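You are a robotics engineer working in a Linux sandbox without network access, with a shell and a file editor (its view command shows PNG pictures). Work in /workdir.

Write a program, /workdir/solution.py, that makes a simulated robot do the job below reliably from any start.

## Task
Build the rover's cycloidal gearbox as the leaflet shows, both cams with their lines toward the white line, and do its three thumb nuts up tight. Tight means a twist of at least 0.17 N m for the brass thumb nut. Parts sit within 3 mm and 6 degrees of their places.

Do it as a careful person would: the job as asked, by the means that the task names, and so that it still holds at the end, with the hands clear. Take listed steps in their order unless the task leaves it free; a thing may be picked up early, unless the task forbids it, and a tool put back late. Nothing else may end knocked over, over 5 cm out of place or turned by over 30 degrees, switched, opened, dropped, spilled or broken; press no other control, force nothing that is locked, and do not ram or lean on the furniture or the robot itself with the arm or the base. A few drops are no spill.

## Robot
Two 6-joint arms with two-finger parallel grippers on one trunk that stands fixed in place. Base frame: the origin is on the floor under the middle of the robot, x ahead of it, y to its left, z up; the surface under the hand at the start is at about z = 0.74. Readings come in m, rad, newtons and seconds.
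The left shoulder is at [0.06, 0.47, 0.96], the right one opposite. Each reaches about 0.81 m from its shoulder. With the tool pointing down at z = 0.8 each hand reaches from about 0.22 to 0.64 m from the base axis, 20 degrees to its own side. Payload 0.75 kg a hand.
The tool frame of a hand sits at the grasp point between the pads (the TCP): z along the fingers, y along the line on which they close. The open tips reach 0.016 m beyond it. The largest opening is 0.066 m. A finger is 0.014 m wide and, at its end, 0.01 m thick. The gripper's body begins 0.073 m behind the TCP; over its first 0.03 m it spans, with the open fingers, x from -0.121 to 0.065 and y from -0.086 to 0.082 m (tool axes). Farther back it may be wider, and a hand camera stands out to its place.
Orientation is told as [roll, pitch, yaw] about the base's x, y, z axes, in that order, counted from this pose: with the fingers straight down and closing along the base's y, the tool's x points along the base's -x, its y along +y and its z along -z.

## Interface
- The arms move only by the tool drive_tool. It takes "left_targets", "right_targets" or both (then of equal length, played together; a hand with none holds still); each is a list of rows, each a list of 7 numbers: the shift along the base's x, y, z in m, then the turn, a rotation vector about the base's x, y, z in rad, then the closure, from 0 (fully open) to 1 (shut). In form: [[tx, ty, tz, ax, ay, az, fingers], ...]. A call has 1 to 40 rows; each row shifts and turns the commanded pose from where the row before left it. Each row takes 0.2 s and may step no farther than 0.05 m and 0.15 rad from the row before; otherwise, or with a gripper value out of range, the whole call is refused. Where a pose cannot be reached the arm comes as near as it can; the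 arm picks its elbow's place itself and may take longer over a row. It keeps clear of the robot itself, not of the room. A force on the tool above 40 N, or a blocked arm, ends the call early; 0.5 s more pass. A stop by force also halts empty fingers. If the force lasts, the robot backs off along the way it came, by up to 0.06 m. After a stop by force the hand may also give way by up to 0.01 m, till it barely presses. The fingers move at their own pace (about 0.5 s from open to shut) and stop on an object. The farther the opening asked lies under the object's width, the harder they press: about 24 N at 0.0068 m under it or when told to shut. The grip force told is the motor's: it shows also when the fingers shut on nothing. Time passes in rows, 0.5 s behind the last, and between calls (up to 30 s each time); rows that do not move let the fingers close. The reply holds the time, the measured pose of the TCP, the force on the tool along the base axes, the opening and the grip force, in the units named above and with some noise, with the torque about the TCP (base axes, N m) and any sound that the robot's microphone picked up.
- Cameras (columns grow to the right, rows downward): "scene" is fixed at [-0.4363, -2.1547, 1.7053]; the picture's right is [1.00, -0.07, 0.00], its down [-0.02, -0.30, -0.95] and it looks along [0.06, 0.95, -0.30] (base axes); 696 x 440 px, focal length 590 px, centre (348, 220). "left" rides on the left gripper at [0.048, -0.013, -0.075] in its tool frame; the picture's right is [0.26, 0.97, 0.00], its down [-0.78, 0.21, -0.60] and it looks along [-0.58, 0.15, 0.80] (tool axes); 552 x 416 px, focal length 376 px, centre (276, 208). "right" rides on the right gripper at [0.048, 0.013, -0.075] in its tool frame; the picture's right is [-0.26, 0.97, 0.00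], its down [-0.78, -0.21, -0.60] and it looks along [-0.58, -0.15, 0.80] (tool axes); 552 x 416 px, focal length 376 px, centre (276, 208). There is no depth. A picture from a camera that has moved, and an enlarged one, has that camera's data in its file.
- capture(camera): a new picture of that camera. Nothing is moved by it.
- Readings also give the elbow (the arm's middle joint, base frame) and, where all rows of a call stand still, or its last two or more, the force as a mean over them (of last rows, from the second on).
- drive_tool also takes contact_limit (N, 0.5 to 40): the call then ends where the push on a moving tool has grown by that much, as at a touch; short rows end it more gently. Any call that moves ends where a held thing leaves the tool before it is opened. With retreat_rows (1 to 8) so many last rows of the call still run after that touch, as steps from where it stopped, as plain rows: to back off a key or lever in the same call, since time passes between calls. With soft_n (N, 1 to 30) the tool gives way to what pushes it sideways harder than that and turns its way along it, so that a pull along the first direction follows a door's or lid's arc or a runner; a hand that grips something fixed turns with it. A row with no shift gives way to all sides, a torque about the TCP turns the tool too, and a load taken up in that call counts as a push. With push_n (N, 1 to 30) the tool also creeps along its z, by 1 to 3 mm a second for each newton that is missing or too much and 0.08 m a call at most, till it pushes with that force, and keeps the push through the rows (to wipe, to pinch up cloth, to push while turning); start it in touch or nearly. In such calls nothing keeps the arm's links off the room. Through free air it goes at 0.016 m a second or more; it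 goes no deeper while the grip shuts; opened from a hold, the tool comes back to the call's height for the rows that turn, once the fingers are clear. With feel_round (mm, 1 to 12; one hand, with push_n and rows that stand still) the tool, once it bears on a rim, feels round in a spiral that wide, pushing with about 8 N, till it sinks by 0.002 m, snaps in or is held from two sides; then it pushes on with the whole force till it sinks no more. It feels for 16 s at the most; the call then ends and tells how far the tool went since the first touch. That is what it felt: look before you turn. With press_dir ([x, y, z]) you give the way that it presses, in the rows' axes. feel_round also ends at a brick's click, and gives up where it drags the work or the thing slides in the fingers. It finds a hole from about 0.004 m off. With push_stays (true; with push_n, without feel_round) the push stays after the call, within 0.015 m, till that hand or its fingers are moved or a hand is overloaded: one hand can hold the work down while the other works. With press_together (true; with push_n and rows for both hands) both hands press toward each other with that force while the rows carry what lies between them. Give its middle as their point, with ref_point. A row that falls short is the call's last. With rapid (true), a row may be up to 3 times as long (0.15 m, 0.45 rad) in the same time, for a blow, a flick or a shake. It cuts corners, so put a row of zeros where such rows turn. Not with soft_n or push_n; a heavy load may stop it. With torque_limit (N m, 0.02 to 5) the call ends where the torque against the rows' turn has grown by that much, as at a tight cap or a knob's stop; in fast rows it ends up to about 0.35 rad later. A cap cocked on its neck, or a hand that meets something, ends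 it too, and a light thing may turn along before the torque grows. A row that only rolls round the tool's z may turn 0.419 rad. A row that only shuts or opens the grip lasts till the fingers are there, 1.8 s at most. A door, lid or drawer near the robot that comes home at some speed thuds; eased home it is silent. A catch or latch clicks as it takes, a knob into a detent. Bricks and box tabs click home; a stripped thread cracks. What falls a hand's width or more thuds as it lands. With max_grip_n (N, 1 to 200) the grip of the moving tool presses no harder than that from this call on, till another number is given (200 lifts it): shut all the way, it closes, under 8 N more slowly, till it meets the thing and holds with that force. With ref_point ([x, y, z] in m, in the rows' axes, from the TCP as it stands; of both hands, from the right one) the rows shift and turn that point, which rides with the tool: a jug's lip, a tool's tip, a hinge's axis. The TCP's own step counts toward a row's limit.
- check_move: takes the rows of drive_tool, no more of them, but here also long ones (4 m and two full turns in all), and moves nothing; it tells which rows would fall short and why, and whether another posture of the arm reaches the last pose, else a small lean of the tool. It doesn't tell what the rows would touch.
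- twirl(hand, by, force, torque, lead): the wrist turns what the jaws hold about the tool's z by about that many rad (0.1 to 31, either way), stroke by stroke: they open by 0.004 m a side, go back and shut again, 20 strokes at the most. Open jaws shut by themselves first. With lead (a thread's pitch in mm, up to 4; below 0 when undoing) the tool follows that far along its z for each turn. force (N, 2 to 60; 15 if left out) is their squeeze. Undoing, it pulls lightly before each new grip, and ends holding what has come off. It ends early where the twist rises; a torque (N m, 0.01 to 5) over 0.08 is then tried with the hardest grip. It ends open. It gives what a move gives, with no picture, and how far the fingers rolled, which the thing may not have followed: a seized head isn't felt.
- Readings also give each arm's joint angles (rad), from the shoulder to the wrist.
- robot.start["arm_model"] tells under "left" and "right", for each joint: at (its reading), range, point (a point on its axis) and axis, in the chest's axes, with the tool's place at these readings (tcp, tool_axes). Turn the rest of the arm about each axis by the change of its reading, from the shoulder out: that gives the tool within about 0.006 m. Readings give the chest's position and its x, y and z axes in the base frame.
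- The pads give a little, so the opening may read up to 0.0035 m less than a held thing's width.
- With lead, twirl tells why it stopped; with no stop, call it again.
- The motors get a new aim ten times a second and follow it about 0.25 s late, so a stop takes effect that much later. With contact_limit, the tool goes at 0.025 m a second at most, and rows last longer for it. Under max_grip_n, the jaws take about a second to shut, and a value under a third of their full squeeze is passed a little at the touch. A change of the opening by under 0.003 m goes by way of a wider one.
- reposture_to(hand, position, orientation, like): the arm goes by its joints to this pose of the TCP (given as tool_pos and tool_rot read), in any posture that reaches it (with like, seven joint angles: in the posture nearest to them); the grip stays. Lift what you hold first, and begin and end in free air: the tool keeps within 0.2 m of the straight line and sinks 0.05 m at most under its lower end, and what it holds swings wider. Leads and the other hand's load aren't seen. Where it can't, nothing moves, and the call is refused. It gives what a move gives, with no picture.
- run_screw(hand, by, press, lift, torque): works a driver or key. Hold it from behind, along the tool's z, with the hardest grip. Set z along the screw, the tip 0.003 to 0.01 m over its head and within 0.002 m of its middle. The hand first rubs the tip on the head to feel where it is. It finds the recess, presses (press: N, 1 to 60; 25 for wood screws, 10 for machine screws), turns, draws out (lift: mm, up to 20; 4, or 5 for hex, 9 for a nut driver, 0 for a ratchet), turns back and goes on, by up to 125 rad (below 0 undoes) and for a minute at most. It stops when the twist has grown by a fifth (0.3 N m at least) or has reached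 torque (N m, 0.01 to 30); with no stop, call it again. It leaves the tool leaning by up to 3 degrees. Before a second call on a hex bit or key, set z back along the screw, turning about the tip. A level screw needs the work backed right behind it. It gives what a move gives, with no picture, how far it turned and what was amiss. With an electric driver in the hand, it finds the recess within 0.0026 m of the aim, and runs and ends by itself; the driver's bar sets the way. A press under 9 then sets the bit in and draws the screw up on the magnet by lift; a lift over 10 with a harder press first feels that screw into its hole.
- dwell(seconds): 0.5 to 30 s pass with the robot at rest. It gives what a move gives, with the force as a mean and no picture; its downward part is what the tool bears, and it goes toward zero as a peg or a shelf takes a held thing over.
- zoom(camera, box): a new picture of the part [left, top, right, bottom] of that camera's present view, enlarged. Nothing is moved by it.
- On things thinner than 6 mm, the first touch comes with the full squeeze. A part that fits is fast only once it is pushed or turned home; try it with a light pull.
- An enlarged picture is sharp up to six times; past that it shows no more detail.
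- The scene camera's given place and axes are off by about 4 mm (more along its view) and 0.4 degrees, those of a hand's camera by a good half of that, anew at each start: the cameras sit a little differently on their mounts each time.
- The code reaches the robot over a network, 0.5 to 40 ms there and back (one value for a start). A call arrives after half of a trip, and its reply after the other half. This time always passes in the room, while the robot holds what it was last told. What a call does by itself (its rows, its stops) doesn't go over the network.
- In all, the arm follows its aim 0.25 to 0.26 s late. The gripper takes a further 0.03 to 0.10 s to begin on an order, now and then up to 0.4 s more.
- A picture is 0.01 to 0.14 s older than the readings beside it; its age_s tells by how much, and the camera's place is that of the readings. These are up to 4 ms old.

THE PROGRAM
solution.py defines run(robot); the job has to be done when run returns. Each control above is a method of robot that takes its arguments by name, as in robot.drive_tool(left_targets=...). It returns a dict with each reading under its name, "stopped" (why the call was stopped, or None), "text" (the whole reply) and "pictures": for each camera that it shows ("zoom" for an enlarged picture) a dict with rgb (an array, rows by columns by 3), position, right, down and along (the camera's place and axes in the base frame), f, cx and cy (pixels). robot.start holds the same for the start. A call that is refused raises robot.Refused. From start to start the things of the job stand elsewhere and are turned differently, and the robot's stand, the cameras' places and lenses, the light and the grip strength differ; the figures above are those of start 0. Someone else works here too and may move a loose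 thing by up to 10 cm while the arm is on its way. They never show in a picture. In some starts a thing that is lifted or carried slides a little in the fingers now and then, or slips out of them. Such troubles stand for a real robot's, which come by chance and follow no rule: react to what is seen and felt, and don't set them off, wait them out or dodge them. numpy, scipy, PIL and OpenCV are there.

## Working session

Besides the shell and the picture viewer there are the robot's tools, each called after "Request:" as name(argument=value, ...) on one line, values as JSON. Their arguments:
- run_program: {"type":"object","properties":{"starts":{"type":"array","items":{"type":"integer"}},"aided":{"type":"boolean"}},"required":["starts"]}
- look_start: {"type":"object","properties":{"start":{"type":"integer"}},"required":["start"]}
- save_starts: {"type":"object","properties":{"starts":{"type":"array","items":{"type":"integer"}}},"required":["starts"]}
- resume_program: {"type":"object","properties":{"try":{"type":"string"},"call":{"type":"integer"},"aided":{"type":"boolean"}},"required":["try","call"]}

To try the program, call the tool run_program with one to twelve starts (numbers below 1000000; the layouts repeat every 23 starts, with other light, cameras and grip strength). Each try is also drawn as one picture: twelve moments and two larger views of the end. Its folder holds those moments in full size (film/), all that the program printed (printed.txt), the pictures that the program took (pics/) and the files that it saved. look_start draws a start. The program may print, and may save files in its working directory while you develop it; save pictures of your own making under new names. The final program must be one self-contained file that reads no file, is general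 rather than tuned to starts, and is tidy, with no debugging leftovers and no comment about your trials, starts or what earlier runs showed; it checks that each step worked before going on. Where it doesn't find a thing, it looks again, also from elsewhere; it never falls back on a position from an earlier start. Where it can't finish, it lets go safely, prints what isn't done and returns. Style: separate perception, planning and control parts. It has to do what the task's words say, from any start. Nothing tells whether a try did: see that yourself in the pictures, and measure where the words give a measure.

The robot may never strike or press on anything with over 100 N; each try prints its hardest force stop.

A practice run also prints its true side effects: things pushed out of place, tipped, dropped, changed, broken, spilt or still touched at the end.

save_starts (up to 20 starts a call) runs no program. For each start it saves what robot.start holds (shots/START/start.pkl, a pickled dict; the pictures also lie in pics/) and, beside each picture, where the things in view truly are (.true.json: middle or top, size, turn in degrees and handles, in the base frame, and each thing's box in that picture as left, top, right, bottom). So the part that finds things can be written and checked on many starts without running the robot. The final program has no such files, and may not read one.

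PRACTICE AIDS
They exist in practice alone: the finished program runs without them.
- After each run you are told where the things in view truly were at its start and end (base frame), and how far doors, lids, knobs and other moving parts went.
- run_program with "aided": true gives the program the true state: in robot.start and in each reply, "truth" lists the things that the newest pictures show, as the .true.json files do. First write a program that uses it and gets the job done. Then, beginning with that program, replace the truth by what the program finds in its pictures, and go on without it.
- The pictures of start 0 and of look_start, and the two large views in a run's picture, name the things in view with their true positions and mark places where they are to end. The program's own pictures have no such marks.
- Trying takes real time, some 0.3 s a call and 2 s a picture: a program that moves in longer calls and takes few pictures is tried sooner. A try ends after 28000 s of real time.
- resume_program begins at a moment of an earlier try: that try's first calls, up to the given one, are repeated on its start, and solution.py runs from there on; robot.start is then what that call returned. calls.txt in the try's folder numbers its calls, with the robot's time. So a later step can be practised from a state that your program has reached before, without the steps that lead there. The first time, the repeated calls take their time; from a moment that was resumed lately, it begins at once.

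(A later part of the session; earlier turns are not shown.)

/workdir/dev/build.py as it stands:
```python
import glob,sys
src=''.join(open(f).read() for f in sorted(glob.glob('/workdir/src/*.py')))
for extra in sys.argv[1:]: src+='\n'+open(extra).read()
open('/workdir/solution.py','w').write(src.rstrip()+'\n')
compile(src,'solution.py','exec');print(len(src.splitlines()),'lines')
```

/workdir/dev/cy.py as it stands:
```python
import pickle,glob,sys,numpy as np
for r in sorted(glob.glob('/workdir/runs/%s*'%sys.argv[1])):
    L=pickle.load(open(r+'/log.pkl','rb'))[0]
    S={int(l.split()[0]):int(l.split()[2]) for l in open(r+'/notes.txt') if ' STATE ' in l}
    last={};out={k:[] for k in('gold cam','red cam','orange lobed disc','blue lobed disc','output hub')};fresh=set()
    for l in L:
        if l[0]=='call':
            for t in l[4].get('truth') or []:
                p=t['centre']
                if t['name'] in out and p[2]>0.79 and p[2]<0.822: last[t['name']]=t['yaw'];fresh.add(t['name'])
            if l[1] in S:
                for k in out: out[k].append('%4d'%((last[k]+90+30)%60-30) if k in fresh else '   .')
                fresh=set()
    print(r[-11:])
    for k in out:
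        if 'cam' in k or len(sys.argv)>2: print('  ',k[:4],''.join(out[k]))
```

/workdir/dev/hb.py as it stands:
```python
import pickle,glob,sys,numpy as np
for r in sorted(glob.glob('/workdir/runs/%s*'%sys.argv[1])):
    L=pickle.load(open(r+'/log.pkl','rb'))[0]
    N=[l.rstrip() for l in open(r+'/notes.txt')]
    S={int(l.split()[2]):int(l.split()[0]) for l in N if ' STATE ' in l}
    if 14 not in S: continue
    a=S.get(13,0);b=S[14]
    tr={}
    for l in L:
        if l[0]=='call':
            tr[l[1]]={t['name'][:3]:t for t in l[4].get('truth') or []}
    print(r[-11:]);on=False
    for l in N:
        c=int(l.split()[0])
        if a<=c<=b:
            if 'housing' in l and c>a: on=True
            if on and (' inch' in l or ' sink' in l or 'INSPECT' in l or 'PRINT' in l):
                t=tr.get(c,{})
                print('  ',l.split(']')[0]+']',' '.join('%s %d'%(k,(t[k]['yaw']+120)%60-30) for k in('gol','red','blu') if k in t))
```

Request:
run_program(starts=[138,139,140,141,142,143,144,145,146,147], aided=true)

```text
start 138: the program ran to its end; ended at 793 s after 434 calls; force stops 0; side effects: none; picture: runs/052_start138/film.png
truly, at the start (base frame, m): ball bearing middle [0.329, -0.073, 0.744], turned 72.0 degrees; orange lobed disc middle [0.399, 0.292, 0.744], turned 38.0 degrees; red cam middle [0.395, -0.195, 0.744], turned -34.0 degrees; ball bearing middle [0.513, -0.304, 0.744], turned -61.0 degrees; blue lobed disc middle [0.49, -0.219, 0.744], turned 167.0 degrees; white roller middle [0.478, 0.301, 0.751], turned 126.0 degrees; white roller middle [0.567, 0.367, 0.751], turned 75.0 degrees; white roller middle [0.519, 0.246, 0.751], turned -129.0 degrees; white roller middle [0.321, 0.126, 0.751], turned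 136.0 degrees; white roller middle [0.548, 0.122, 0.751], turned -97.0 degrees; white roller middle [0.648, 0.239, 0.751], turned 3.0 degrees; white roller middle [0.373, 0.076, 0.751], turned -170.0 degrees; output hub middle [0.431, 0.158, 0.763], turned -77.0 degrees; green gearbox cover middle [0.402, -0.416, 0.744], turned 160.0 degrees; brass thumb nut middle [0.607, 0.016, 0.748], turned -168.0 degrees; brass thumb nut middle [0.362, 0.18, 0.748], turned 2.0 degrees
truly, at the end (base frame, m): orange lobed disc middle [0.449, -0.052, 0.8], turned 150.0 degrees; blue lobed disc middle [0.45, -0.048, 0.808], turned -151.0 degrees; white roller middle [0.467, -0.016, 0.807], turned 139.0 degrees; white roller middle [0.487, -0.042, 0.807], turned -103.0 degrees; white roller middle [0.48, -0.074, 0.807], turned -60.0 degrees; white roller middle [0.45, -0.088, 0.807], turned 177.0 degrees; output hub middle [0.45, -0.05, 0.821], turned -30.0 degrees; green gearbox cover middle [0.455, -0.04, 0.822], turned 150.0 degrees; brass thumb nut middle [0.607, 0.016, 0.748], turned -168.0 degrees; brass thumb nut middle [0.325, -0.122, 0.748], turned -126.0 degrees
106 18 parts [450.16 -45.28]
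434 end 793.2 cpu 129 MB 357

start 139: the program ran to its end; ended at 858 s after 431 calls; force stops 0; side effects: none; picture: runs/052_start139/film.png
truly, at the start (base frame, m): gold cam middle [0.549, -0.134, 0.744], turned 163.0 degrees; ball bearing middle [0.322, 0.073, 0.744], turned -142.0 degrees; orange lobed disc middle [0.32, 0.289, 0.744], turned -61.0 degrees; red cam middle [0.401, 0.188, 0.744], turned 38.0 degrees; ball bearing middle [0.368, -0.289, 0.744], turned 153.0 degrees; blue lobed disc middle [0.489, -0.212, 0.744], turned 93.0 degrees; white roller middle [0.451, 0.128, 0.751], turned -108.0 degrees; white roller middle [0.559, 0.127, 0.751], turned 87.0 degrees; white roller middle [0.644, 0.238, 0.751], turned -99.0 degrees; white roller middle [0.475, 0.312, 0.751], turned 172.0 degrees; white roller middle [0.373, 0.015, 0.751], turned -149.0 degrees; white roller middle [0.525, 0.119, 0.751], turned 98.0 degrees; white roller middle [0.44, 0.212, 0.751], turned -47.0 degrees; output hub middle [0.515, 0.239, 0.763], turned -120.0 degrees; green gearbox cover middle [0.551, -0.373, 0.744], turned -162.0 degrees; brass thumb nut middle [0.367, -0.047, 0.748], turned -79.0 degrees
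truly, at the end (base frame, m): orange lobed disc middle [0.5, -0.002, 0.8], turned -150.0 degrees; blue lobed disc middle [0.501, 0.002, 0.808], turned 89.0 degrees; white roller middle [0.47, -0.023, 0.807], turned -117.0 degrees; white roller middle [0.53, -0.024, 0.807], turned 89.0 degrees; white roller middle [0.516, 0.035, 0.807], turned -84.0 degrees; white roller middle [0.5, -0.038, 0.807], turned -148.0 degrees; white roller middle [0.537, 0.009, 0.807], turned 89.0 degrees; output hub middle [0.499, 0.0, 0.821], turned -151.0 degrees; green gearbox cover middle [0.505, 0.009, 0.822], turned 150.0 degrees; brass thumb nut middle [0.613, 0.043, 0.748], turned -166.0 degrees
103 18 parts [500.97  -4.54]
431 end 858.4 cpu 206 MB 365

start 140: the program ran to its end; ended at 963 s after 506 calls; force stops 0; side effects: none; picture: runs/052_start140/film.png
truly, at the start (base frame, m): gold cam middle [0.521, 0.011, 0.744], turned 159.0 degrees; ball bearing middle [0.311, 0.227, 0.744], turned -4.0 degrees; orange lobed disc middle [0.534, 0.255, 0.744], turned 12.0 degrees; red cam middle [0.469, -0.22, 0.744], turned -19.0 degrees; ball bearing middle [0.378, -0.255, 0.744], turned 85.0 degrees; blue lobed disc middle [0.304, -0.284, 0.744], turned -112.0 degrees; white roller middle [0.367, 0.311, 0.751], turned -167.0 degrees; white roller middle [0.435, 0.126, 0.751], turned 0.0 degrees; white roller middle [0.327, 0.167, 0.751], turned 9.0 degrees; white roller middle [0.26, 0.151, 0.751], turned -19.0 degrees; white roller middle [0.288, -0.142, 0.751], turned 135.0 degrees; white roller middle [0.514, -0.056, 0.751], turned -162.0 degrees; output hub middle [0.315, 0.073, 0.763], turned -178.0 degrees; green gearbox cover middle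 [0.498, -0.336, 0.744], turned -99.0 degrees; brass thumb nut middle [0.531, -0.146, 0.748], turned 50.0 degrees; brass thumb nut middle [0.281, -0.359, 0.748], turned 124.0 degrees
truly, at the end (base frame, m): white roller middle [0.37, -0.124, 0.807], turned 134.0 degrees; output hub middle [0.401, -0.099, 0.821], turned 149.0 degrees; green gearbox cover middle [0.39, -0.1, 0.822], turned -90.0 degrees; brass thumb nut middle [0.531, -0.146, 0.748], turned 50.0 degrees; brass thumb nut middle [0.281, -0.359, 0.748], turned 124.0 degrees; brass thumb nut middle [0.283, -0.032, 0.748], turned -81.0 degrees
99 18 parts [397.07 -93.72]
138 the ball bearing is no longer where it was seen.
506 end 963.5 cpu 164 MB 334

start 141: the program ran to its end; ended at 1132 s after 546 calls; force stops 0; side effects: none; picture: runs/052_start141/film.png
truly, at the start (base frame, m): gold cam middle [0.406, 0.128, 0.744], turned 10.0 degrees; ball bearing middle [0.575, 0.052, 0.744], turned -144.0 degrees; orange lobed disc middle [0.641, 0.266, 0.744], turned 17.0 degrees; red cam middle [0.492, -0.303, 0.744], turned -90.0 degrees; ball bearing middle [0.349, -0.394, 0.744], turned 139.0 degrees; blue lobed disc middle [0.328, -0.157, 0.744], turned -130.0 degrees; white roller middle [0.669, 0.096, 0.751], turned 40.0 degrees; white roller middle [0.393, 0.172, 0.751], turned 180.0 degrees; white roller middle [0.435, 0.023, 0.751], turned -65.0 degrees; white roller middle [0.446, 0.087, 0.751], turned -63.0 degrees; white roller middle [0.531, 0.167, 0.751], turned 27.0 degrees; white roller middle [0.468, 0.225, 0.751], turned 84.0 degrees; output hub middle [0.342, -0.029, 0.763], turned 32.0 degrees; green gearbox cover middle [0.546, -0.419, 0.744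], turned -64.0 degrees; brass thumb nut middle [0.5, -0.212, 0.748], turned -102.0 degrees; brass thumb nut middle [0.654, -0.123, 0.748], turned -111.0 degrees
truly, at the end (base frame, m): white roller middle [0.47, -0.124, 0.807], turned -72.0 degrees; output hub middle [0.5, -0.1, 0.821], turned 29.0 degrees; green gearbox cover middle [0.488, -0.1, 0.822], turned -90.0 degrees; brass thumb nut middle [0.5, -0.212, 0.748], turned -102.0 degrees; brass thumb nut middle [0.654, -0.123, 0.748], turned -111.0 degrees; brass thumb nut middle [0.348, -0.245, 0.748], turned -103.0 degrees
111 18 parts [ 498.43 -106.22]
149 the ball bearing is no longer where it was seen.
546 end 1131.9 cpu 258 MB 379

start 142: the program ran to its end; ended at 803 s after 433 calls; force stops 0; side effects: none; picture: runs/052_start142/film.png
truly, at the start (base frame, m): gold cam middle [0.514, -0.139, 0.744], turned 120.0 degrees; ball bearing middle [0.517, 0.305, 0.744], turned 77.0 degrees; orange lobed disc middle [0.608, 0.346, 0.744], turned -136.0 degrees; red cam middle [0.576, -0.065, 0.744], turned 103.0 degrees; ball bearing middle [0.326, -0.233, 0.744], turned -58.0 degrees; blue lobed disc middle [0.59, -0.155, 0.744], turned -34.0 degrees; white roller middle [0.386, 0.344, 0.751], turned 66.0 degrees; white roller middle [0.367, 0.144, 0.751], turned 104.0 degrees; white roller middle [0.405, 0.146, 0.751], turned -99.0 degrees; white roller middle [0.392, 0.187, 0.751], turned -65.0 degrees; white roller middle [0.65, 0.107, 0.751], turned -21.0 degrees; white roller middle [0.502, 0.175, 0.751], turned 115.0 degrees; white roller middle [0.312, 0.378, 0.751], turned -18.0 degrees; output hub middle [0.412, 0.452, 0.763], turned 39.0 degrees; green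 gearbox cover middle [0.488, -0.375, 0.744], turned -36.0 degrees; brass thumb nut middle [0.626, 0.246, 0.748], turned 41.0 degrees
truly, at the end (base frame, m): orange lobed disc middle [0.449, -0.002, 0.8], turned -150.0 degrees; blue lobed disc middle [0.45, 0.002, 0.808], turned 28.0 degrees; white roller middle [0.466, 0.034, 0.807], turned -9.0 degrees; white roller middle [0.434, 0.034, 0.807], turned 60.0 degrees; white roller middle [0.487, 0.009, 0.807], turned -122.0 degrees; white roller middle [0.42, -0.024, 0.807], turned -18.0 degrees; white roller middle [0.45, -0.038, 0.807], turned 84.0 degrees; white roller middle [0.48, -0.024, 0.807], turned -154.0 degrees; output hub middle [0.45, 0.0, 0.821], turned -31.0 degrees; green gearbox cover middle [0.439, -0.001, 0.822], turned -90.0 degrees
99 18 parts [445.11   0.99]
433 end 802.7 cpu 129 MB 326

start 143: the program ran to its end; ended at 855 s after 466 calls; force stops 0; side effects: none; picture: runs/052_start143/film.png
truly, at the start (base frame, m): gold cam middle [0.507, 0.317, 0.744], turned -7.0 degrees; ball bearing middle [0.319, -0.024, 0.744], turned -19.0 degrees; orange lobed disc middle [0.528, 0.162, 0.744], turned -102.0 degrees; red cam middle [0.511, -0.175, 0.744], turned 24.0 degrees; blue lobed disc middle [0.587, 0.053, 0.744], turned -120.0 degrees; white roller middle [0.439, 0.364, 0.751], turned 36.0 degrees; white roller middle [0.385, 0.343, 0.751], turned 54.0 degrees; white roller middle [0.555, 0.354, 0.751], turned 91.0 degrees; white roller middle [0.352, 0.425, 0.751], turned 160.0 degrees; white roller middle [0.344, 0.143, 0.751], turned 124.0 degrees; white roller middle [0.308, 0.042, 0.751], turned 147.0 degrees; output hub middle [0.491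, 0.258, 0.763], turned 169.0 degrees; green gearbox cover middle [0.388, -0.284, 0.744], turned 126.0 degrees; brass thumb nut middle [0.444, 0.132, 0.748], turned -64.0 degrees; brass thumb nut middle [0.361, -0.128, 0.748], turned 85.0 degrees; brass thumb nut middle [0.61, -0.073, 0.748], turned 171.0 degrees
truly, at the end (base frame, m): orange lobed disc middle [0.449, -0.002, 0.8], turned -90.0 degrees; blue lobed disc middle [0.45, 0.002, 0.808], turned -32.0 degrees; white roller middle [0.48, -0.024, 0.807], turned -178.0 degrees; white roller middle [0.433, 0.035, 0.807], turned 9.0 degrees; white roller middle [0.487, 0.009, 0.807], turned 60.0 degrees; white roller middle [0.42, -0.024, 0.807], turned 180.0 degrees; white roller middle [0.467, 0.035, 0.807], turned 76.0 degrees; white roller middle [0.45, -0.038, 0.807], turned -179.0 degrees; output hub middle [0.45, 0.0, 0.821], turned 149.0 degrees; green gearbox cover middle [0.455, 0.009, 0.822], turned 150.0 degrees; brass thumb nut middle [0.361, -0.128, 0.748], turned 85.0 degrees; brass thumb nut middle [0.61, -0.073, 0.748], turned 171.0 degrees
108 18 parts [452.51  -5.58]
466 end 855.3 cpu 138 MB 334

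start 144: the program ran to its end; ended at 730 s after 413 calls; force stops 0; side effects: none; picture: runs/052_start144/film.png
truly, at the start (base frame, m): ball bearing middle [0.382, 0.226, 0.744], turned 31.0 degrees; red cam middle [0.235, -0.152, 0.744], turned -43.0 degrees; ball bearing middle [0.351, 0.173, 0.744], turned -103.0 degrees; blue lobed disc middle [0.479, -0.147, 0.744], turned -53.0 degrees; white roller middle [0.397, 0.274, 0.751], turned 4.0 degrees; white roller middle [0.429, 0.163, 0.751], turned 78.0 degrees; white roller middle [0.387, 0.363, 0.751], turned -27.0 degrees; output hub middle [0.533, 0.044, 0.763], turned -148.0 degrees; green gearbox cover middle [0.396, -0.323, 0.744], turned -25.0 degrees; brass thumb nut middle [0.285, -0.091, 0.748], turned -63.0 degrees
truly, at the end (base frame, m): orange lobed disc middle [0.399, -0.002, 0.8], turned 90.0 degrees; blue lobed disc middle [0.4, 0.003, 0.808], turned -31.0 degrees; white roller middle [0.37, -0.024, 0.807], turned -40.0 degrees; white roller middle [0.4, -0.038, 0.807], turned 63.0 degrees; white roller middle [0.437, 0.009, 0.807], turned 161.0 degrees; white roller middle [0.43, -0.023, 0.807], turned -17.0 degrees; white roller middle [0.417, 0.035, 0.807], turned -112.0 degrees; output hub middle [0.399, 0.0, 0.821], turned -151.0 degrees
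99 18 parts [400.26   1.06]
413 end 729.7 cpu 112 MB 300

start 145: the program ran to its end; ended at 884 s after 464 calls; force stops 0; side effects: none; picture: runs/052_start145/film.png
truly, at the start (base frame, m): gold cam middle [0.538, 0.048, 0.744], turned 42.0 degrees; ball bearing middle [0.455, 0.174, 0.744], turned 10.0 degrees; orange lobed disc middle [0.249, 0.114, 0.744], turned -106.0 degrees; red cam middle [0.456, -0.286, 0.744], turned -20.0 degrees; ball bearing middle [0.312, -0.316, 0.744], turned -124.0 degrees; blue lobed disc middle [0.261, -0.166, 0.744], turned 90.0 degrees; white roller middle [0.337, 0.231, 0.751], turned -95.0 degrees; white roller middle [0.31, 0.294, 0.751], turned 162.0 degrees; white roller middle [0.393, 0.042, 0.751], turned -70.0 degrees; white roller middle [0.434, 0.314, 0.751], turned 150.0 degrees; white roller middle [0.46, 0.038, 0.751], turned -62.0 degrees; white roller middle [0.529, 0.13, 0.751], turned 55.0 degrees; output hub middle [0.541, -0.038, 0.763], turned -91.0 degrees; green gearbox cover middle [0.432, -0.457, 0.744], turned -67.0 degrees; brass thumb nut middle [0.542, -0.23, 0.748], turned 12.0 degrees
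truly, at the end (base frame, m): white roller middle [0.37, -0.124, 0.807], turned -150.0 degrees; output hub middle [0.4, -0.1, 0.821], turned -91.0 degrees; green gearbox cover middle [0.388, -0.1, 0.822], turned -90.0 degrees; brass thumb nut middle [0.542, -0.23, 0.748], turned 12.0 degrees; brass thumb nut middle [0.29, -0.034, 0.748], turned -133.0 degrees
106 18 parts [400.71 -97.81]
464 end 884.1 cpu 165 MB 306

start 146: the program ran to its end; ended at 907 s after 478 calls; force stops 0; side effects: none; picture: runs/052_start146/film.png
truly, at the start (base frame, m): gold cam middle [0.32, -0.184, 0.744], turned -106.0 degrees; ball bearing middle [0.356, 0.251, 0.744], turned 107.0 degrees; orange lobed disc middle [0.588, -0.071, 0.744], turned -73.0 degrees; red cam middle [0.32, -0.129, 0.744], turned 144.0 degrees; ball bearing middle [0.358, -0.258, 0.744], turned 82.0 degrees; blue lobed disc middle [0.357, -0.364, 0.744], turned 171.0 degrees; white roller middle [0.42, 0.096, 0.751], turned 88.0 degrees; white roller middle [0.426, 0.359, 0.751], turned -13.0 degrees; white roller middle [0.411, 0.15, 0.751], turned -10.0 degrees; white roller middle [0.292, 0.266, 0.751], turned 25.0 degrees; white roller middle [0.563, 0.057, 0.751], turned 70.0 degrees; white roller middle [0.404, 0.211, 0.751], turned 165.0 degrees; white roller middle [0.4, 0.312, 0.751], turned -62.0 degrees; output hub middle [0.48, 0.255, 0.763], turned 92.0 degrees; green gearbox cover middle [0.518, -0.406, 0.744], turned -64.0 degrees; brass thumb nut middle [0.399, -0.19, 0.748], turned 14.0 degrees
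truly, at the end (base frame, m): orange lobed disc middle [0.449, -0.052, 0.8], turned 150.0 degrees; blue lobed disc middle [0.45, -0.047, 0.808], turned -31.0 degrees; white roller middle [0.45, -0.088, 0.807], turned 104.0 degrees; white roller middle [0.433, -0.016, 0.807], turned -71.0 degrees; white roller middle [0.466, -0.016, 0.807], turned -2.0 degrees; white roller middle [0.42, -0.074, 0.807], turned -60.0 degrees; white roller middle [0.487, -0.041, 0.807], turned 64.0 degrees; white roller middle [0.48, -0.074, 0.807], turned -141.0 degrees; output hub middle [0.45, -0.05, 0.821], turned 30.0 degrees; green gearbox cover middle [0.439, -0.05, 0.822], turned -90.0 degrees
101 18 parts [452.41 -52.09]
478 end 907.0 cpu 143 MB 345

start 147: the program ran to its end; ended at 926 s after 493 calls; force stops 0; side effects: none; picture: runs/052_start147/film.png
truly, at the start (base frame, m): gold cam middle [0.351, 0.038, 0.744], turned -59.0 degrees; ball bearing middle [0.379, -0.08, 0.744], turned -158.0 degrees; orange lobed disc middle [0.525, 0.405, 0.744], turned 57.0 degrees; red cam middle [0.608, -0.128, 0.744], turned 27.0 degrees; ball bearing middle [0.537, -0.115, 0.744], turned -133.0 degrees; blue lobed disc middle [0.403, -0.23, 0.744], turned 87.0 degrees; white roller middle [0.454, 0.359, 0.751], turned 22.0 degrees; white roller middle [0.434, 0.407, 0.751], turned 80.0 degrees; white roller middle [0.572, 0.242, 0.751], turned -76.0 degrees; white roller middle [0.527, 0.319, 0.751], turned -152.0 degrees; output hub middle [0.433, 0.471, 0.763], turned -92.0 degrees; green gearbox cover middle [0.517, -0.291, 0.744], turned 90.0 degrees; brass thumb nut middle [0.599, 0.369, 0.748], turned -17.0 degrees; brass thumb nut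 middle [0.478, 0.21, 0.748], turned 95.0 degrees; brass thumb nut middle [0.376, 0.119, 0.748], turned 150.0 degrees
truly, at the end (base frame, m): orange lobed disc middle [0.499, 0.048, 0.8], turned 30.0 degrees; blue lobed disc middle [0.5, 0.052, 0.808], turned 89.0 degrees; white roller middle [0.463, 0.059, 0.807], turned 179.0 degrees; white roller middle [0.47, 0.026, 0.807], turned 38.0 degrees; white roller middle [0.517, 0.085, 0.807], turned 148.0 degrees; output hub middle [0.5, 0.05, 0.821], turned -151.0 degrees; green gearbox cover middle [0.506, 0.059, 0.822], turned 150.0 degrees; brass thumb nut middle [0.478, 0.21, 0.748], turned 95.0 degrees; solder reel middle [0.26, -0.755, 0.755], turned -110.0 degrees
108 18 parts [497.57  50.6 ]
112 the gold cam is no longer where it was seen.
493 end 925.8 cpu 155 MB 386
```

```bash
cd /workdir && python dev/cy.py 052 2>&1 | tail -14; python dev/hb.py 052 2>&1 | tail -50 | cut -c1-200
```

```text
   gold    1   1  -2  -2   0   2   .   .   .   .   .   .   .   .   .
   red     .   .   .  -2   0   0   0   0   0   0   0   0   0   0   .
52_start144
   gold   -3  -3   0   0   0   0   .   .   .   .   .   .   .   .   .
   red     .   .   .   1   0   0  -1  -1  -1  -1  -1  -1   0   0   0
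52_start145
   gold    0  -2  -2  -2  -3  -1   .   .   .   .   .   .   .   .   .
   red     .   .   .   2   0   1   1   1   1   1   1   1   1   1   .
52_start146
   gold    1  -4  -4  -4  -3  -4   .   .   .   .   .   .   .   .   .
   red     .   .   .   0   1   0   0   0   0   0   0   0   0   1   1
52_start147
   gold   -1  -4  -2  -2  -1   .   .   .   .   .   .   .   .   .   .
   red     .   .   .   2   2   0   0   .   0   0   0   0   .   .   .
   409  inch [-1.68  0.26 -1.83] red 0 blu -1
   410  sink [-1.56  0.19 -2.8 ] red 0 blu -1
   413  INSPECT output hub 0.76 500 [-1.01 -0.41  1.01] red 1 blu -1
52_start139
   396  inch [ 1.98 -2.83  3.65] red 0 blu -1
   397  inch [ 0.62 -2.7   1.57] red 0 blu -1
   399  inch [-0.79  0.   -4.55] red 0 blu -1
   402  inch [-0.08  0.9  -2.44] red 0 blu -1
   403  sink [-0.14  0.81 -1.62] red 0 blu -1
   406  INSPECT output hub 0.72 516 [-0.16  1.07  1.05] red 0 blu -1
52_start140
   480  inch [-1.74 -1.8  -5.33] blu -2
   483  inch [ 0.87  0.94 -1.43] blu 0
   484  sink [ 0.9   0.93 -2.78] blu 0
   487  INSPECT output hub 0.80 662 [0.66 0.73 1.14] blu 0
52_start141
   515  inch [-1.5  -1.23 -1.81] blu -2
   518  inch [ 0.15  0.46 -2.26] blu -1
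   519  sink [ 0.2   0.49 -1.53] blu -1
   522  INSPECT output hub 0.72 662 [-0.57  0.15  1.75] blu -1
52_start142
   401  inch [-0.19  0.43 -3.9 ] red 1 blu -1
   404  inch [ 0.24 -0.56 -2.42] red 0 blu -2
   405  sink [ 0.26 -0.56 -3.25] red 0 blu -2
   409  INSPECT output hub 0.68 557 [-0.33 -0.71  1.73] red 0 blu -2
52_start143
   436  inch [-1.28  0.18 -4.58] blu -1
   439  inch [-0.39 -0.83 -2.46] blu -2
   440  sink [-0.35 -0.78 -1.89] blu -2
   443  INSPECT output hub 0.75 606 [-0.32 -1.08  1.33] blu -2
52_start144
   382  inch [-2.48 -0.11 -3.93] red 0 blu -1
   385  inch [-0.35  0.51 -0.78] red 0 blu -1
   386  sink [-0.33  0.51 -1.04] red 0 blu -1
   389  INSPECT output hub 0.82 522 [-0.49  0.41  0.93] red 0 blu -1
52_start145
   434  inch [-2.16 -1.12 -5.45] blu 0
   437  inch [-0.11  0.27 -0.9 ] blu -1
   438  sink [-0.07  0.26 -1.65] blu -1
   441  INSPECT output hub 0.79 523 [-0.31  0.03  1.21] blu -1
52_start146
   449  inch [-1.53  0.67 -2.38] red 0 blu 0
   452  inch [-0.76  0.62 -2.12] red 1 blu -2
   453  sink [-0.71  0.64 -1.46] red 1 blu -2
   456  INSPECT output hub 0.83 561 [-0.14  0.02  0.92] red 1 blu -1
52_start147
   447  inch [-1.26  0.64 -3.2 ] blu -1
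   450  inch [ 0.3   0.12 -1.78] blu -1
   451  sink [ 0.33  0.14 -1.8 ] blu -1
   454  INSPECT output hub 0.80 527 [-0.08 -0.21  1.46] blu -1
```

```bash
cd /workdir && python dev/build.py && tail -20 solution.py
```

```text
2443 lines
            self.recover()
        except Trouble:
            self.hand.part = None
            self.hand.set_opening(MAX_OPENING)
        self.hand.park()


def run(robot):
    job, pending = Job(robot), list(SEATS)
    try:
        job.prepare()
        while pending:
            job.fill(pending[0])
            pending.pop(0)
    except Exception as trouble:
        print(f"Stopping: {trouble}. Not done: {', '.join(seat.kind.name for seat in pending)}.")
    try:
        job.stand_back()
    except Trouble as trouble:
        print(f"The hands are not clear: {trouble}.")
```

Request:
run_program(starts=[12,13,14,15,16,17,18,19,20,21])

```text
start 12: the program ran to its end; ended at 2090 s after 1142 calls; force stops 0; side effects: none; picture: runs/053_start12/film.png
truly, at the start (base frame, m): gold cam middle [0.329, -0.06, 0.744], turned 97.0 degrees; ball bearing middle [0.515, 0.08, 0.744], turned 41.0 degrees; orange lobed disc middle [0.619, 0.253, 0.744], turned -150.0 degrees; ball bearing middle [0.486, -0.325, 0.744], turned -84.0 degrees; blue lobed disc middle [0.37, -0.267, 0.744], turned 103.0 degrees; white roller middle [0.359, 0.119, 0.751], turned -31.0 degrees; white roller middle [0.567, 0.129, 0.751], turned -85.0 degrees; white roller middle [0.565, -0.084, 0.751], turned 179.0 degrees; white roller middle [0.363, -0.178, 0.751], turned 1.0 degrees; white roller middle [0.309, 0.373, 0.751], turned -11.0 degrees; white roller middle [0.507, 0.298, 0.751], turned -100.0 degrees; output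 hub middle [0.502, 0.156, 0.763], turned -154.0 degrees; green gearbox cover middle [0.357, -0.403, 0.744], turned -84.0 degrees; brass thumb nut middle [0.333, 0.252, 0.748], turned 7.0 degrees; brass thumb nut middle [0.394, 0.069, 0.748], turned -29.0 degrees; brass thumb nut middle [0.383, 0.261, 0.748], turned -133.0 degrees
truly, at the end (base frame, m): orange lobed disc middle [0.45, -0.052, 0.8], turned 30.0 degrees; blue lobed disc middle [0.45, -0.048, 0.808], turned 149.0 degrees; white roller middle [0.433, -0.015, 0.807], turned -31.0 degrees; white roller middle [0.487, -0.042, 0.807], turned 170.0 degrees; white roller middle [0.467, -0.015, 0.807], turned -14.0 degrees; white roller middle [0.45, -0.088, 0.807], turned 100.0 degrees; white roller middle [0.413, -0.041, 0.807], turned -120.0 degrees; output hub middle [0.45, -0.05, 0.821], turned -90.0 degrees; green gearbox cover middle [0.456, -0.04, 0.822], turned 150.0 degrees; brass thumb nut middle [0.39, -0.05, 0.834], turned -5.0 degrees; brass thumb nut middle [0.48, -0.102, 0.834], turned -49.0 degrees; brass thumb nut middle [0.48, 0.002, 0.834], turned -103.0 degrees

start 13: the program ran to its end; ended at 2100 s after 1165 calls; force stops 0; side effects: none; picture: runs/053_start13/film.png
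truly, at the start (base frame, m): gold cam middle [0.349, -0.13, 0.744], turned 153.0 degrees; ball bearing middle [0.392, 0.408, 0.744], turned -20.0 degrees; orange lobed disc middle [0.487, 0.412, 0.744], turned -9.0 degrees; ball bearing middle [0.474, -0.093, 0.744], turned -76.0 degrees; blue lobed disc middle [0.575, 0.065, 0.744], turned 112.0 degrees; white roller middle [0.55, 0.353, 0.751], turned 82.0 degrees; white roller middle [0.526, 0.215, 0.751], turned 60.0 degrees; white roller middle [0.509, 0.492, 0.751], turned -71.0 degrees; white roller middle [0.464, 0.29, 0.751], turned -107.0 degrees; white roller middle [0.463, 0.229, 0.751], turned 142.0 degrees; output hub middle [0.355, 0.48, 0.763], turned 149.0 degrees; green gearbox cover middle [0.456, -0.256, 0.744], turned 66.0 degrees; brass thumb nut middle [0.554, -0.046, 0.748], turned -54.0 degrees
truly, at the end (base frame, m): orange lobed disc middle [0.45, 0.098, 0.8], turned -151.0 degrees; blue lobed disc middle [0.45, 0.102, 0.808], turned 28.0 degrees; white roller middle [0.42, 0.076, 0.807], turned -60.0 degrees; white roller middle [0.466, 0.135, 0.807], turned -176.0 degrees; white roller middle [0.433, 0.135, 0.807], turned 116.0 degrees; output hub middle [0.45, 0.1, 0.821], turned 88.0 degrees; green gearbox cover middle [0.455, 0.09, 0.822], turned 30.0 degrees; brass thumb nut middle [0.39, 0.1, 0.834], turned -85.0 degrees
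Trying again: the ball bearing is no longer where it was seen.

start 14: the program ran to its end; ended at 2519 s after 1238 calls; force stops 0; side effects: none; picture: runs/053_start14/film.png
truly, at the start (base frame, m): gold cam middle [0.354, 0.107, 0.744], turned -15.0 degrees; ball bearing middle [0.659, -0.164, 0.744], turned 97.0 degrees; orange lobed disc middle [0.425, -0.031, 0.744], turned -14.0 degrees; red cam middle [0.324, -0.35, 0.744], turned 139.0 degrees; ball bearing middle [0.632, -0.404, 0.744], turned 70.0 degrees; blue lobed disc middle [0.535, -0.491, 0.744], turned -45.0 degrees; white roller middle [0.577, -0.045, 0.751], turned -149.0 degrees; white roller middle [0.361, -0.094, 0.751], turned 161.0 degrees; white roller middle [0.385, -0.349, 0.751], turned -15.0 degrees; white roller middle [0.344, -0.03, 0.751], turned 39.0 degrees; white roller middle [0.51, 0.087, 0.751], turned 147.0 degrees; output hub middle [0.633, 0.016, 0.763], turned -12.0 degrees; green gearbox cover middle [0.388, -0.509, 0.744], turned -77.0 degrees; brass thumb nut middle [0.454, -0.153, 0.748], turned -82.0 degrees; brass thumb nut middle [0.501, -0.107, 0.748], turned -50.0 degrees
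truly, at the end (base frame, m): output hub middle [0.5, -0.3, 0.821], turned 88.0 degrees; green gearbox cover middle [0.489, -0.3, 0.822], turned -90.0 degrees; brass thumb nut middle [0.44, -0.3, 0.834], turned 87.0 degrees
Trying again: the orange disc is no longer where it was seen.
Trying again: the orange disc has swung in the fingers.
Trying again: the right arm ended a move early: stopped in row 10 (right hand): the held thing left the tool; the commanded pose is now the measured one.
Trying again: the fallen output hub is not where it was seen.
Trying again: the left arm ended a move early: stopped in row 10 (left hand): the held thing left the tool; the commanded pose is now the measured one.
Trying again: the right arm ended a move early: stopped in row 9 (right hand): the held thing left the tool; the commanded pose is now the measured one.
Trying again: the right arm ended a move early: stopped in row 11 (right hand): the held thing left the tool; the commanded pose is now the measured one.

start 15: the program ran to its end; ended at 1973 s after 1087 calls; force stops 0; side effects: none; picture: runs/053_start15/film.png
truly, at the start (base frame, m): ball bearing middle [0.257, -0.126, 0.744], turned 24.0 degrees; orange lobed disc middle [0.34, 0.05, 0.744], turned -85.0 degrees; ball bearing middle [0.299, -0.264, 0.744], turned -156.0 degrees; blue lobed disc middle [0.437, 0.039, 0.744], turned -1.0 degrees; white roller middle [0.534, -0.016, 0.751], turned 139.0 degrees; white roller middle [0.279, -0.026, 0.751], turned -141.0 degrees; white roller middle [0.523, -0.086, 0.751], turned -70.0 degrees; white roller middle [0.517, 0.044, 0.751], turned 45.0 degrees; white roller middle [0.531, 0.105, 0.751], turned 150.0 degrees; white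 roller middle [0.333, 0.267, 0.751], turned -140.0 degrees; output hub middle [0.407, 0.191, 0.763], turned 122.0 degrees; green gearbox cover middle [0.303, -0.454, 0.744], turned -110.0 degrees; brass thumb nut middle [0.51, -0.15, 0.748], turned 70.0 degrees; brass thumb nut middle [0.567, -0.127, 0.748], turned 152.0 degrees; brass thumb nut middle [0.455, -0.242, 0.748], turned -29.0 degrees; gearbox leaflet middle [0.738, -0.128, 0.873], turned -82.0 degrees
truly, at the end (base frame, m): output hub middle [0.4, -0.1, 0.821], turned -151.0 degrees; green gearbox cover middle [0.405, -0.091, 0.822], turned 150.0 degrees; brass thumb nut middle [0.43, -0.048, 0.834], turned -44.0 degrees; brass thumb nut middle [0.34, -0.1, 0.834], turned 157.0 degrees; brass thumb nut middle [0.43, -0.152, 0.834], turned 21.0 degrees

start 16: the program ran to its end; ended at 2244 s after 1235 calls; force stops 0; side effects: none; picture: runs/053_start16/film.png
truly, at the start (base frame, m): gold cam middle [0.375, -0.047, 0.744], turned 46.0 degrees; ball bearing middle [0.501, 0.263, 0.744], turned -5.0 degrees; orange lobed disc middle [0.634, -0.103, 0.744], turned -98.0 degrees; red cam middle [0.487, -0.211, 0.744], turned -75.0 degrees; ball bearing middle [0.369, -0.15, 0.744], turned -92.0 degrees; blue lobed disc middle [0.369, -0.232, 0.744], turned -106.0 degrees; white roller middle [0.463, 0.141, 0.751], turned 60.0 degrees; white roller middle [0.378, 0.091, 0.751], turned -142.0 degrees; white roller middle [0.499, 0.089, 0.751], turned 128.0 degrees; white roller middle [0.347, 0.037, 0.751], turned -160.0 degrees; white roller middle [0.541, 0.081, 0.751], turned -33.0 degrees; white roller middle [0.422, 0.097, 0.751], turned 81.0 degrees;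 output hub middle [0.525, 0.156, 0.763], turned 86.0 degrees; green gearbox cover middle [0.593, -0.324, 0.744], turned 51.0 degrees; brass thumb nut middle [0.418, 0.253, 0.748], turned 161.0 degrees; brass thumb nut middle [0.558, -0.2, 0.748], turned 176.0 degrees
truly, at the end (base frame, m): orange lobed disc middle [0.5, -0.052, 0.8], turned -90.0 degrees; blue lobed disc middle [0.5, -0.048, 0.808], turned 149.0 degrees; white roller middle [0.484, -0.016, 0.807], turned 60.0 degrees; white roller middle [0.516, -0.016, 0.807], turned -179.0 degrees; white roller middle [0.463, -0.041, 0.807], turned 59.0 degrees; white roller middle [0.5, -0.088, 0.807], turned -126.0 degrees; white roller middle [0.537, -0.042, 0.807], turned 93.0 degrees; output hub middle [0.5, -0.05, 0.821], turned 149.0 degrees; green gearbox cover middle [0.489, -0.05, 0.822], turned -90.0 degrees; brass thumb nut middle [0.53, 0.002, 0.834], turned -141.0 degrees; brass thumb nut middle [0.53, -0.102, 0.834], turned 86.0 degrees; brass thumb nut middle [0.44, -0.05, 0.834], turned -7.0 degrees
Trying again: there is no room to take hold of the orange disc.

start 17: the program ran to its end; ended at 2155 s after 1204 calls; force stops 0; side effects: none; picture: runs/053_start17/film.png
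truly, at the start (base frame, m): gold cam middle [0.614, -0.155, 0.744], turned -146.0 degrees; ball bearing middle [0.377, 0.233, 0.744], turned -62.0 degrees; orange lobed disc middle [0.571, 0.28, 0.744], turned 94.0 degrees; red cam middle [0.281, -0.336, 0.744], turned 159.0 degrees; ball bearing middle [0.317, -0.189, 0.744], turned -42.0 degrees; blue lobed disc middle [0.469, -0.214, 0.744], turned 134.0 degrees; white roller middle [0.391, -0.173, 0.751], turned 115.0 degrees; white roller middle [0.385, 0.349, 0.751], turned -32.0 degrees; white roller middle [0.459, 0.169, 0.751], turned 18.0 degrees; white roller middle [0.571, -0.037, 0.751], turned -64.0 degrees; white roller middle [0.525, 0.206, 0.751], turned -123.0 degrees; white roller middle [0.359, 0.083, 0.751], turned 149.0 degrees; output hub middle [0.556, 0.085, 0.763], turned -154.0 degrees; green gearbox cover middle [0.49, -0.434, 0.744], turned -79.0 degrees; brass thumb nut middle [0.608, 0.178, 0.748], turned -6.0 degrees; brass thumb nut middle [0.375, -0.258, 0.748], turned 174.0 degrees
truly, at the end (base frame, m): orange lobed disc middle [0.45, -0.051, 0.8], turned 31.0 degrees; blue lobed disc middle [0.45, -0.048, 0.808], turned 150.0 degrees; white roller middle [0.45, -0.088, 0.807], turned -144.0 degrees; white roller middle [0.433, -0.015, 0.807], turned 0.0 degrees; white roller middle [0.487, -0.041, 0.807], turned 175.0 degrees; white roller middle [0.467, -0.015, 0.807], turned 133.0 degrees; white roller middle [0.413, -0.041, 0.807], turned 69.0 degrees; output hub middle [0.45, -0.049, 0.821], turned -150.0 degrees; green gearbox cover middle [0.439, -0.049, 0.822], turned -90.0 degrees; brass thumb nut middle [0.39, -0.05, 0.834], turned -54.0 degrees; brass thumb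 nut middle [0.48, 0.002, 0.834], turned 122.0 degrees; brass thumb nut middle [0.48, -0.102, 0.834], turned 107.0 degrees
Trying again: the ball bearing is no longer where it was seen.

start 18: the program ran to its end; ended at 2004 s after 1097 calls; force stops 0; side effects: none; picture: runs/053_start18/film.png
truly, at the start (base frame, m): gold cam middle [0.408, -0.2, 0.744], turned -92.0 degrees; ball bearing middle [0.447, 0.265, 0.744], turned 127.0 degrees; orange lobed disc middle [0.302, 0.357, 0.744], turned -172.0 degrees; ball bearing middle [0.395, -0.279, 0.744], turned -176.0 degrees; blue lobed disc middle [0.322, -0.254, 0.744], turned 98.0 degrees; white roller middle [0.442, 0.079, 0.751], turned -90.0 degrees; white roller middle [0.398, 0.078, 0.751], turned 17.0 degrees; white roller middle [0.29, 0.19, 0.751], turned 46.0 degrees; white roller middle [0.517, 0.092, 0.751], turned -132.0 degrees; white roller middle [0.568, 0.23, 0.751], turned -35.0 degrees; white roller middle [0.439, 0.178, 0.751], turned -162.0 degrees; white roller middle [0.35, 0.22, 0.751], turned -157.0 degrees; output hub middle [0.308, 0.098, 0.763], turned 97.0 degrees; green gearbox cover middle [0.353, -0.414, 0.744], turned 84.0 degrees; brass thumb nut middle [0.271, 0.241, 0.748], turned 83.0 degrees; brass thumb nut middle [0.513, 0.162, 0.748], turned 152.0 degrees
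truly, at the end (base frame, m): orange lobed disc middle [0.4, -0.052, 0.8], turned -31.0 degrees; blue lobed disc middle [0.399, -0.047, 0.808], turned 88.0 degrees; white roller middle [0.363, -0.041, 0.807], turned -59.0 degrees; white roller middle [0.437, -0.042, 0.807], turned 23.0 degrees; white roller middle [0.4, -0.088, 0.807], turned -149.0 degrees; white roller middle [0.416, -0.016, 0.807], turned 168.0 degrees; white roller middle [0.384, -0.016, 0.807], turned -144.0 degrees; output hub middle [0.4, -0.049, 0.821], turned 28.0 degrees; green gearbox cover middle [0.406, -0.04, 0.822], turned 150.0 degrees; brass thumb nut middle [0.34, -0.05, 0.834], turned -26.0 degrees; brass thumb nut middle [0.43, 0.002, 0.834], turned 101.0 degrees; brass thumb nut middle [0.43, -0.102, 0.834], turned 138.0 degrees
Trying again: the left arm ended a move early: stopped in row 8 (left hand): the held thing left the tool; the commanded pose is now the measured one.

start 19: the program ran to its end; ended at 2034 s after 1134 calls; force stops 0; side effects: none; picture: runs/053_start19/film.png
truly, at the start (base frame, m): gold cam middle [0.39, 0.157, 0.744], turned 171.0 degrees; ball bearing middle [0.392, 0.291, 0.744], turned 136.0 degrees; orange lobed disc middle [0.495, -0.213, 0.744], turned -107.0 degrees; red cam middle [0.604, -0.097, 0.744], turned -65.0 degrees; ball bearing middle [0.35, -0.242, 0.744], turned 18.0 degrees; blue lobed disc middle [0.315, -0.091, 0.744], turned 95.0 degrees; white roller middle [0.348, 0.293, 0.751], turned 61.0 degrees; white roller middle [0.399, 0.088, 0.751], turned -118.0 degrees; white roller middle [0.451, 0.272, 0.751], turned -2.0 degrees; white roller middle [0.389, 0.365, 0.751], turned 120.0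 degrees; white roller middle [0.613, 0.153, 0.751], turned -132.0 degrees; white roller middle [0.519, 0.218, 0.751], turned -179.0 degrees; output hub middle [0.474, 0.09, 0.763], turned 116.0 degrees; green gearbox cover middle [0.552, -0.365, 0.744], turned -22.0 degrees; brass thumb nut middle [0.588, -0.204, 0.748], turned -124.0 degrees
truly, at the end (base frame, m): green gearbox cover middle [0.455, -0.06, 0.822], turned 30.0 degrees; brass thumb nut middle [0.39, -0.05, 0.834], turned -174.0 degrees
Trying again: the right arm ended a move early: stopped in row 10 (right hand): the held thing left the tool; the commanded pose is now the measured one.
Trying again: the right arm ended a move early: stopped in row 10 (right hand): the held thing left the tool; the commanded pose is now the measured one.

start 20: the program ran to its end; ended at 2077 s after 1164 calls; force stops 0; side effects: none; picture: runs/053_start20/film.png
truly, at the start (base frame, m): gold cam middle [0.391, 0.284, 0.744], turned 148.0 degrees; ball bearing middle [0.352, 0.346, 0.744], turned 62.0 degrees; orange lobed disc middle [0.36, 0.214, 0.744], turned 57.0 degrees; red cam middle [0.34, -0.098, 0.744], turned 41.0 degrees; ball bearing middle [0.553, -0.201, 0.744], turned 122.0 degrees; blue lobed disc middle [0.511, -0.121, 0.744], turned 119.0 degrees; white roller middle [0.594, 0.155, 0.751], turned -157.0 degrees; white roller middle [0.299, 0.365, 0.751], turned 100.0 degrees; white roller middle [0.556, 0.187, 0.751], turned 164.0 degrees; white roller middle [0.387, 0.46, 0.751], turned 18.0 degrees; white roller middle [0.277, 0.328, 0.751], turned 10.0 degrees; white roller middle [0.587, 0.108, 0.751], turned -29.0 degrees; white roller middle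 [0.613, 0.286, 0.751], turned -121.0 degrees; output hub middle [0.463, 0.227, 0.763], turned 84.0 degrees; green gearbox cover middle [0.392, -0.202, 0.744], turned -90.0 degrees; brass thumb nut middle [0.588, 0.016, 0.748], turned -67.0 degrees
truly, at the end (base frame, m): orange lobed disc middle [0.449, 0.048, 0.8], turned -31.0 degrees; blue lobed disc middle [0.45, 0.052, 0.808], turned 148.0 degrees; white roller middle [0.42, 0.026, 0.807], turned 0.0 degrees; output hub middle [0.45, 0.05, 0.821], turned 88.0 degrees; green gearbox cover middle [0.455, 0.059, 0.822], turned 150.0 degrees; brass thumb nut middle [0.39, 0.05, 0.834], turned -8.0 degrees
Trying again: the orange disc is no longer where it was seen.
Trying again: the roller sticks on its way down.

start 21: the program ran to its end; ended at 2514 s after 1374 calls; force stops 0; side effects: none; picture: runs/053_start21/film.png
truly, at the start (base frame, m): gold cam middle [0.467, 0.348, 0.744], turned -21.0 degrees; ball bearing middle [0.373, -0.163, 0.744], turned -146.0 degrees; orange lobed disc middle [0.354, 0.026, 0.744], turned -22.0 degrees; red cam middle [0.368, -0.319, 0.744], turned -20.0 degrees; ball bearing middle [0.612, -0.158, 0.744], turned -56.0 degrees; blue lobed disc middle [0.475, -0.265, 0.744], turned -56.0 degrees; white roller middle [0.425, 0.257, 0.751], turned -63.0 degrees; white roller middle [0.59, 0.207, 0.751], turned 22.0 degrees; white roller middle [0.547, 0.357, 0.751], turned -166.0 degrees; white roller middle [0.443, 0.165, 0.751], turned 119.0 degrees; white roller middle [0.507, 0.334, 0.751], turned -88.0 degrees; output hub middle [0.502, 0.167, 0.763], turned -106.0 degrees; green gearbox cover middle [0.669, -0.321, 0.744],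 turned 60.0 degrees; brass thumb nut middle [0.489, 0.244, 0.748], turned 101.0 degrees; brass thumb nut middle [0.397, -0.111, 0.748], turned 30.0 degrees; brass thumb nut middle [0.622, -0.047, 0.748], turned -53.0 degrees
truly, at the end (base frame, m): orange lobed disc middle [0.5, -0.002, 0.8], turned -30.0 degrees; blue lobed disc middle [0.5, 0.002, 0.808], turned 89.0 degrees; white roller middle [0.483, 0.035, 0.807], turned -66.0 degrees; white roller middle [0.517, 0.035, 0.807], turned 115.0 degrees; white roller middle [0.47, -0.024, 0.807], turned -155.0 degrees; output hub middle [0.499, 0.0, 0.821], turned -90.0 degrees; green gearbox cover middle [0.505, -0.01, 0.822], turned 30.0 degrees; brass thumb nut middle [0.53, 0.052, 0.834], turned 18.0 degrees; brass thumb nut middle [0.44, 0.0, 0.834], turned 134.0 degrees
Trying again: the ball bearing is no longer where it was seen.
Trying again: the blue disc is no longer where it was seen.
Trying again: the cover is no longer where it was seen.
Trying again: the thumb nut is no longer where it was seen.
Trying again: the thumb nut is no longer where it was seen.
```

```bash
cd /workdir; ls runs/053_start14 runs/053_start14/film; tail -5 runs/053_start14/calls.txt | cut -c1-300; cat dev/ns.py
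```

```text
runs/053_start14:
calls.txt
film
film.png
pics
printed.txt
solution.py

runs/053_start14/film:
00_0s.png
01_52s.png
02_117s.png
03_207s.png
04_346s.png
05_537s.png
06_865s.png
07_1091s.png
08_1346s.png
09_1663s.png
10_2053s.png
11_2519s.png
1234 2508.9 s drive_tool
1235 2509.9 s drive_tool
1236 2512.0 s drive_tool
1237 2513.8 s drive_tool
1238 2519.2 s drive_tool
import sys,glob,re
for d in sorted(glob.glob(f'/workdir/runs/{sys.argv[1]}_start*'),key=lambda d:int(d.split('start')[1])):
    G=[]
    for l in open(d+'/notes.txt'):
        w=l.replace('[',' ').replace(']',' ').split()
        if len(w)<2: continue
        if w[1]=='MOVE' and w[2]=='turning': G.append(dict(h=w[3][0]+w[5]+':'+w[7],op=[],tw=[],z=[],t=0,p=''))
        elif w[1]=='MOVE' and G: G.append(None)
        elif G and G[-1]:
            g=G[-1]
            if w[1]=='op': g['op'].append(float(w[2]))
            if w[1]=='tw': g['tw'].append(float(w[2]))
            if w[1]=='INSPECT': g['z'].append(float(w[8]))
            if w[1]=='stroke': g['t']=float(w[-1])
            if w[1]=='PRINT' and w[2]!='end': g['p']+=' '.join(w[4:])[-40:]
    for g in G:
        if g and g['op']:
            f=sorted(g['op'])[len(g['op'])//2]
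            print(d.split('start')[1],g['h'],'n%d t%.1f z%s f%d'%(len(g['op']),g['t'],','.join('%.1f'%z for z in g['z'][:1]+g['z'][-2:]),f*100),' '.join('%d'%round((t-f)*100) for t in g['tw'][-14:]),g['p'])
```

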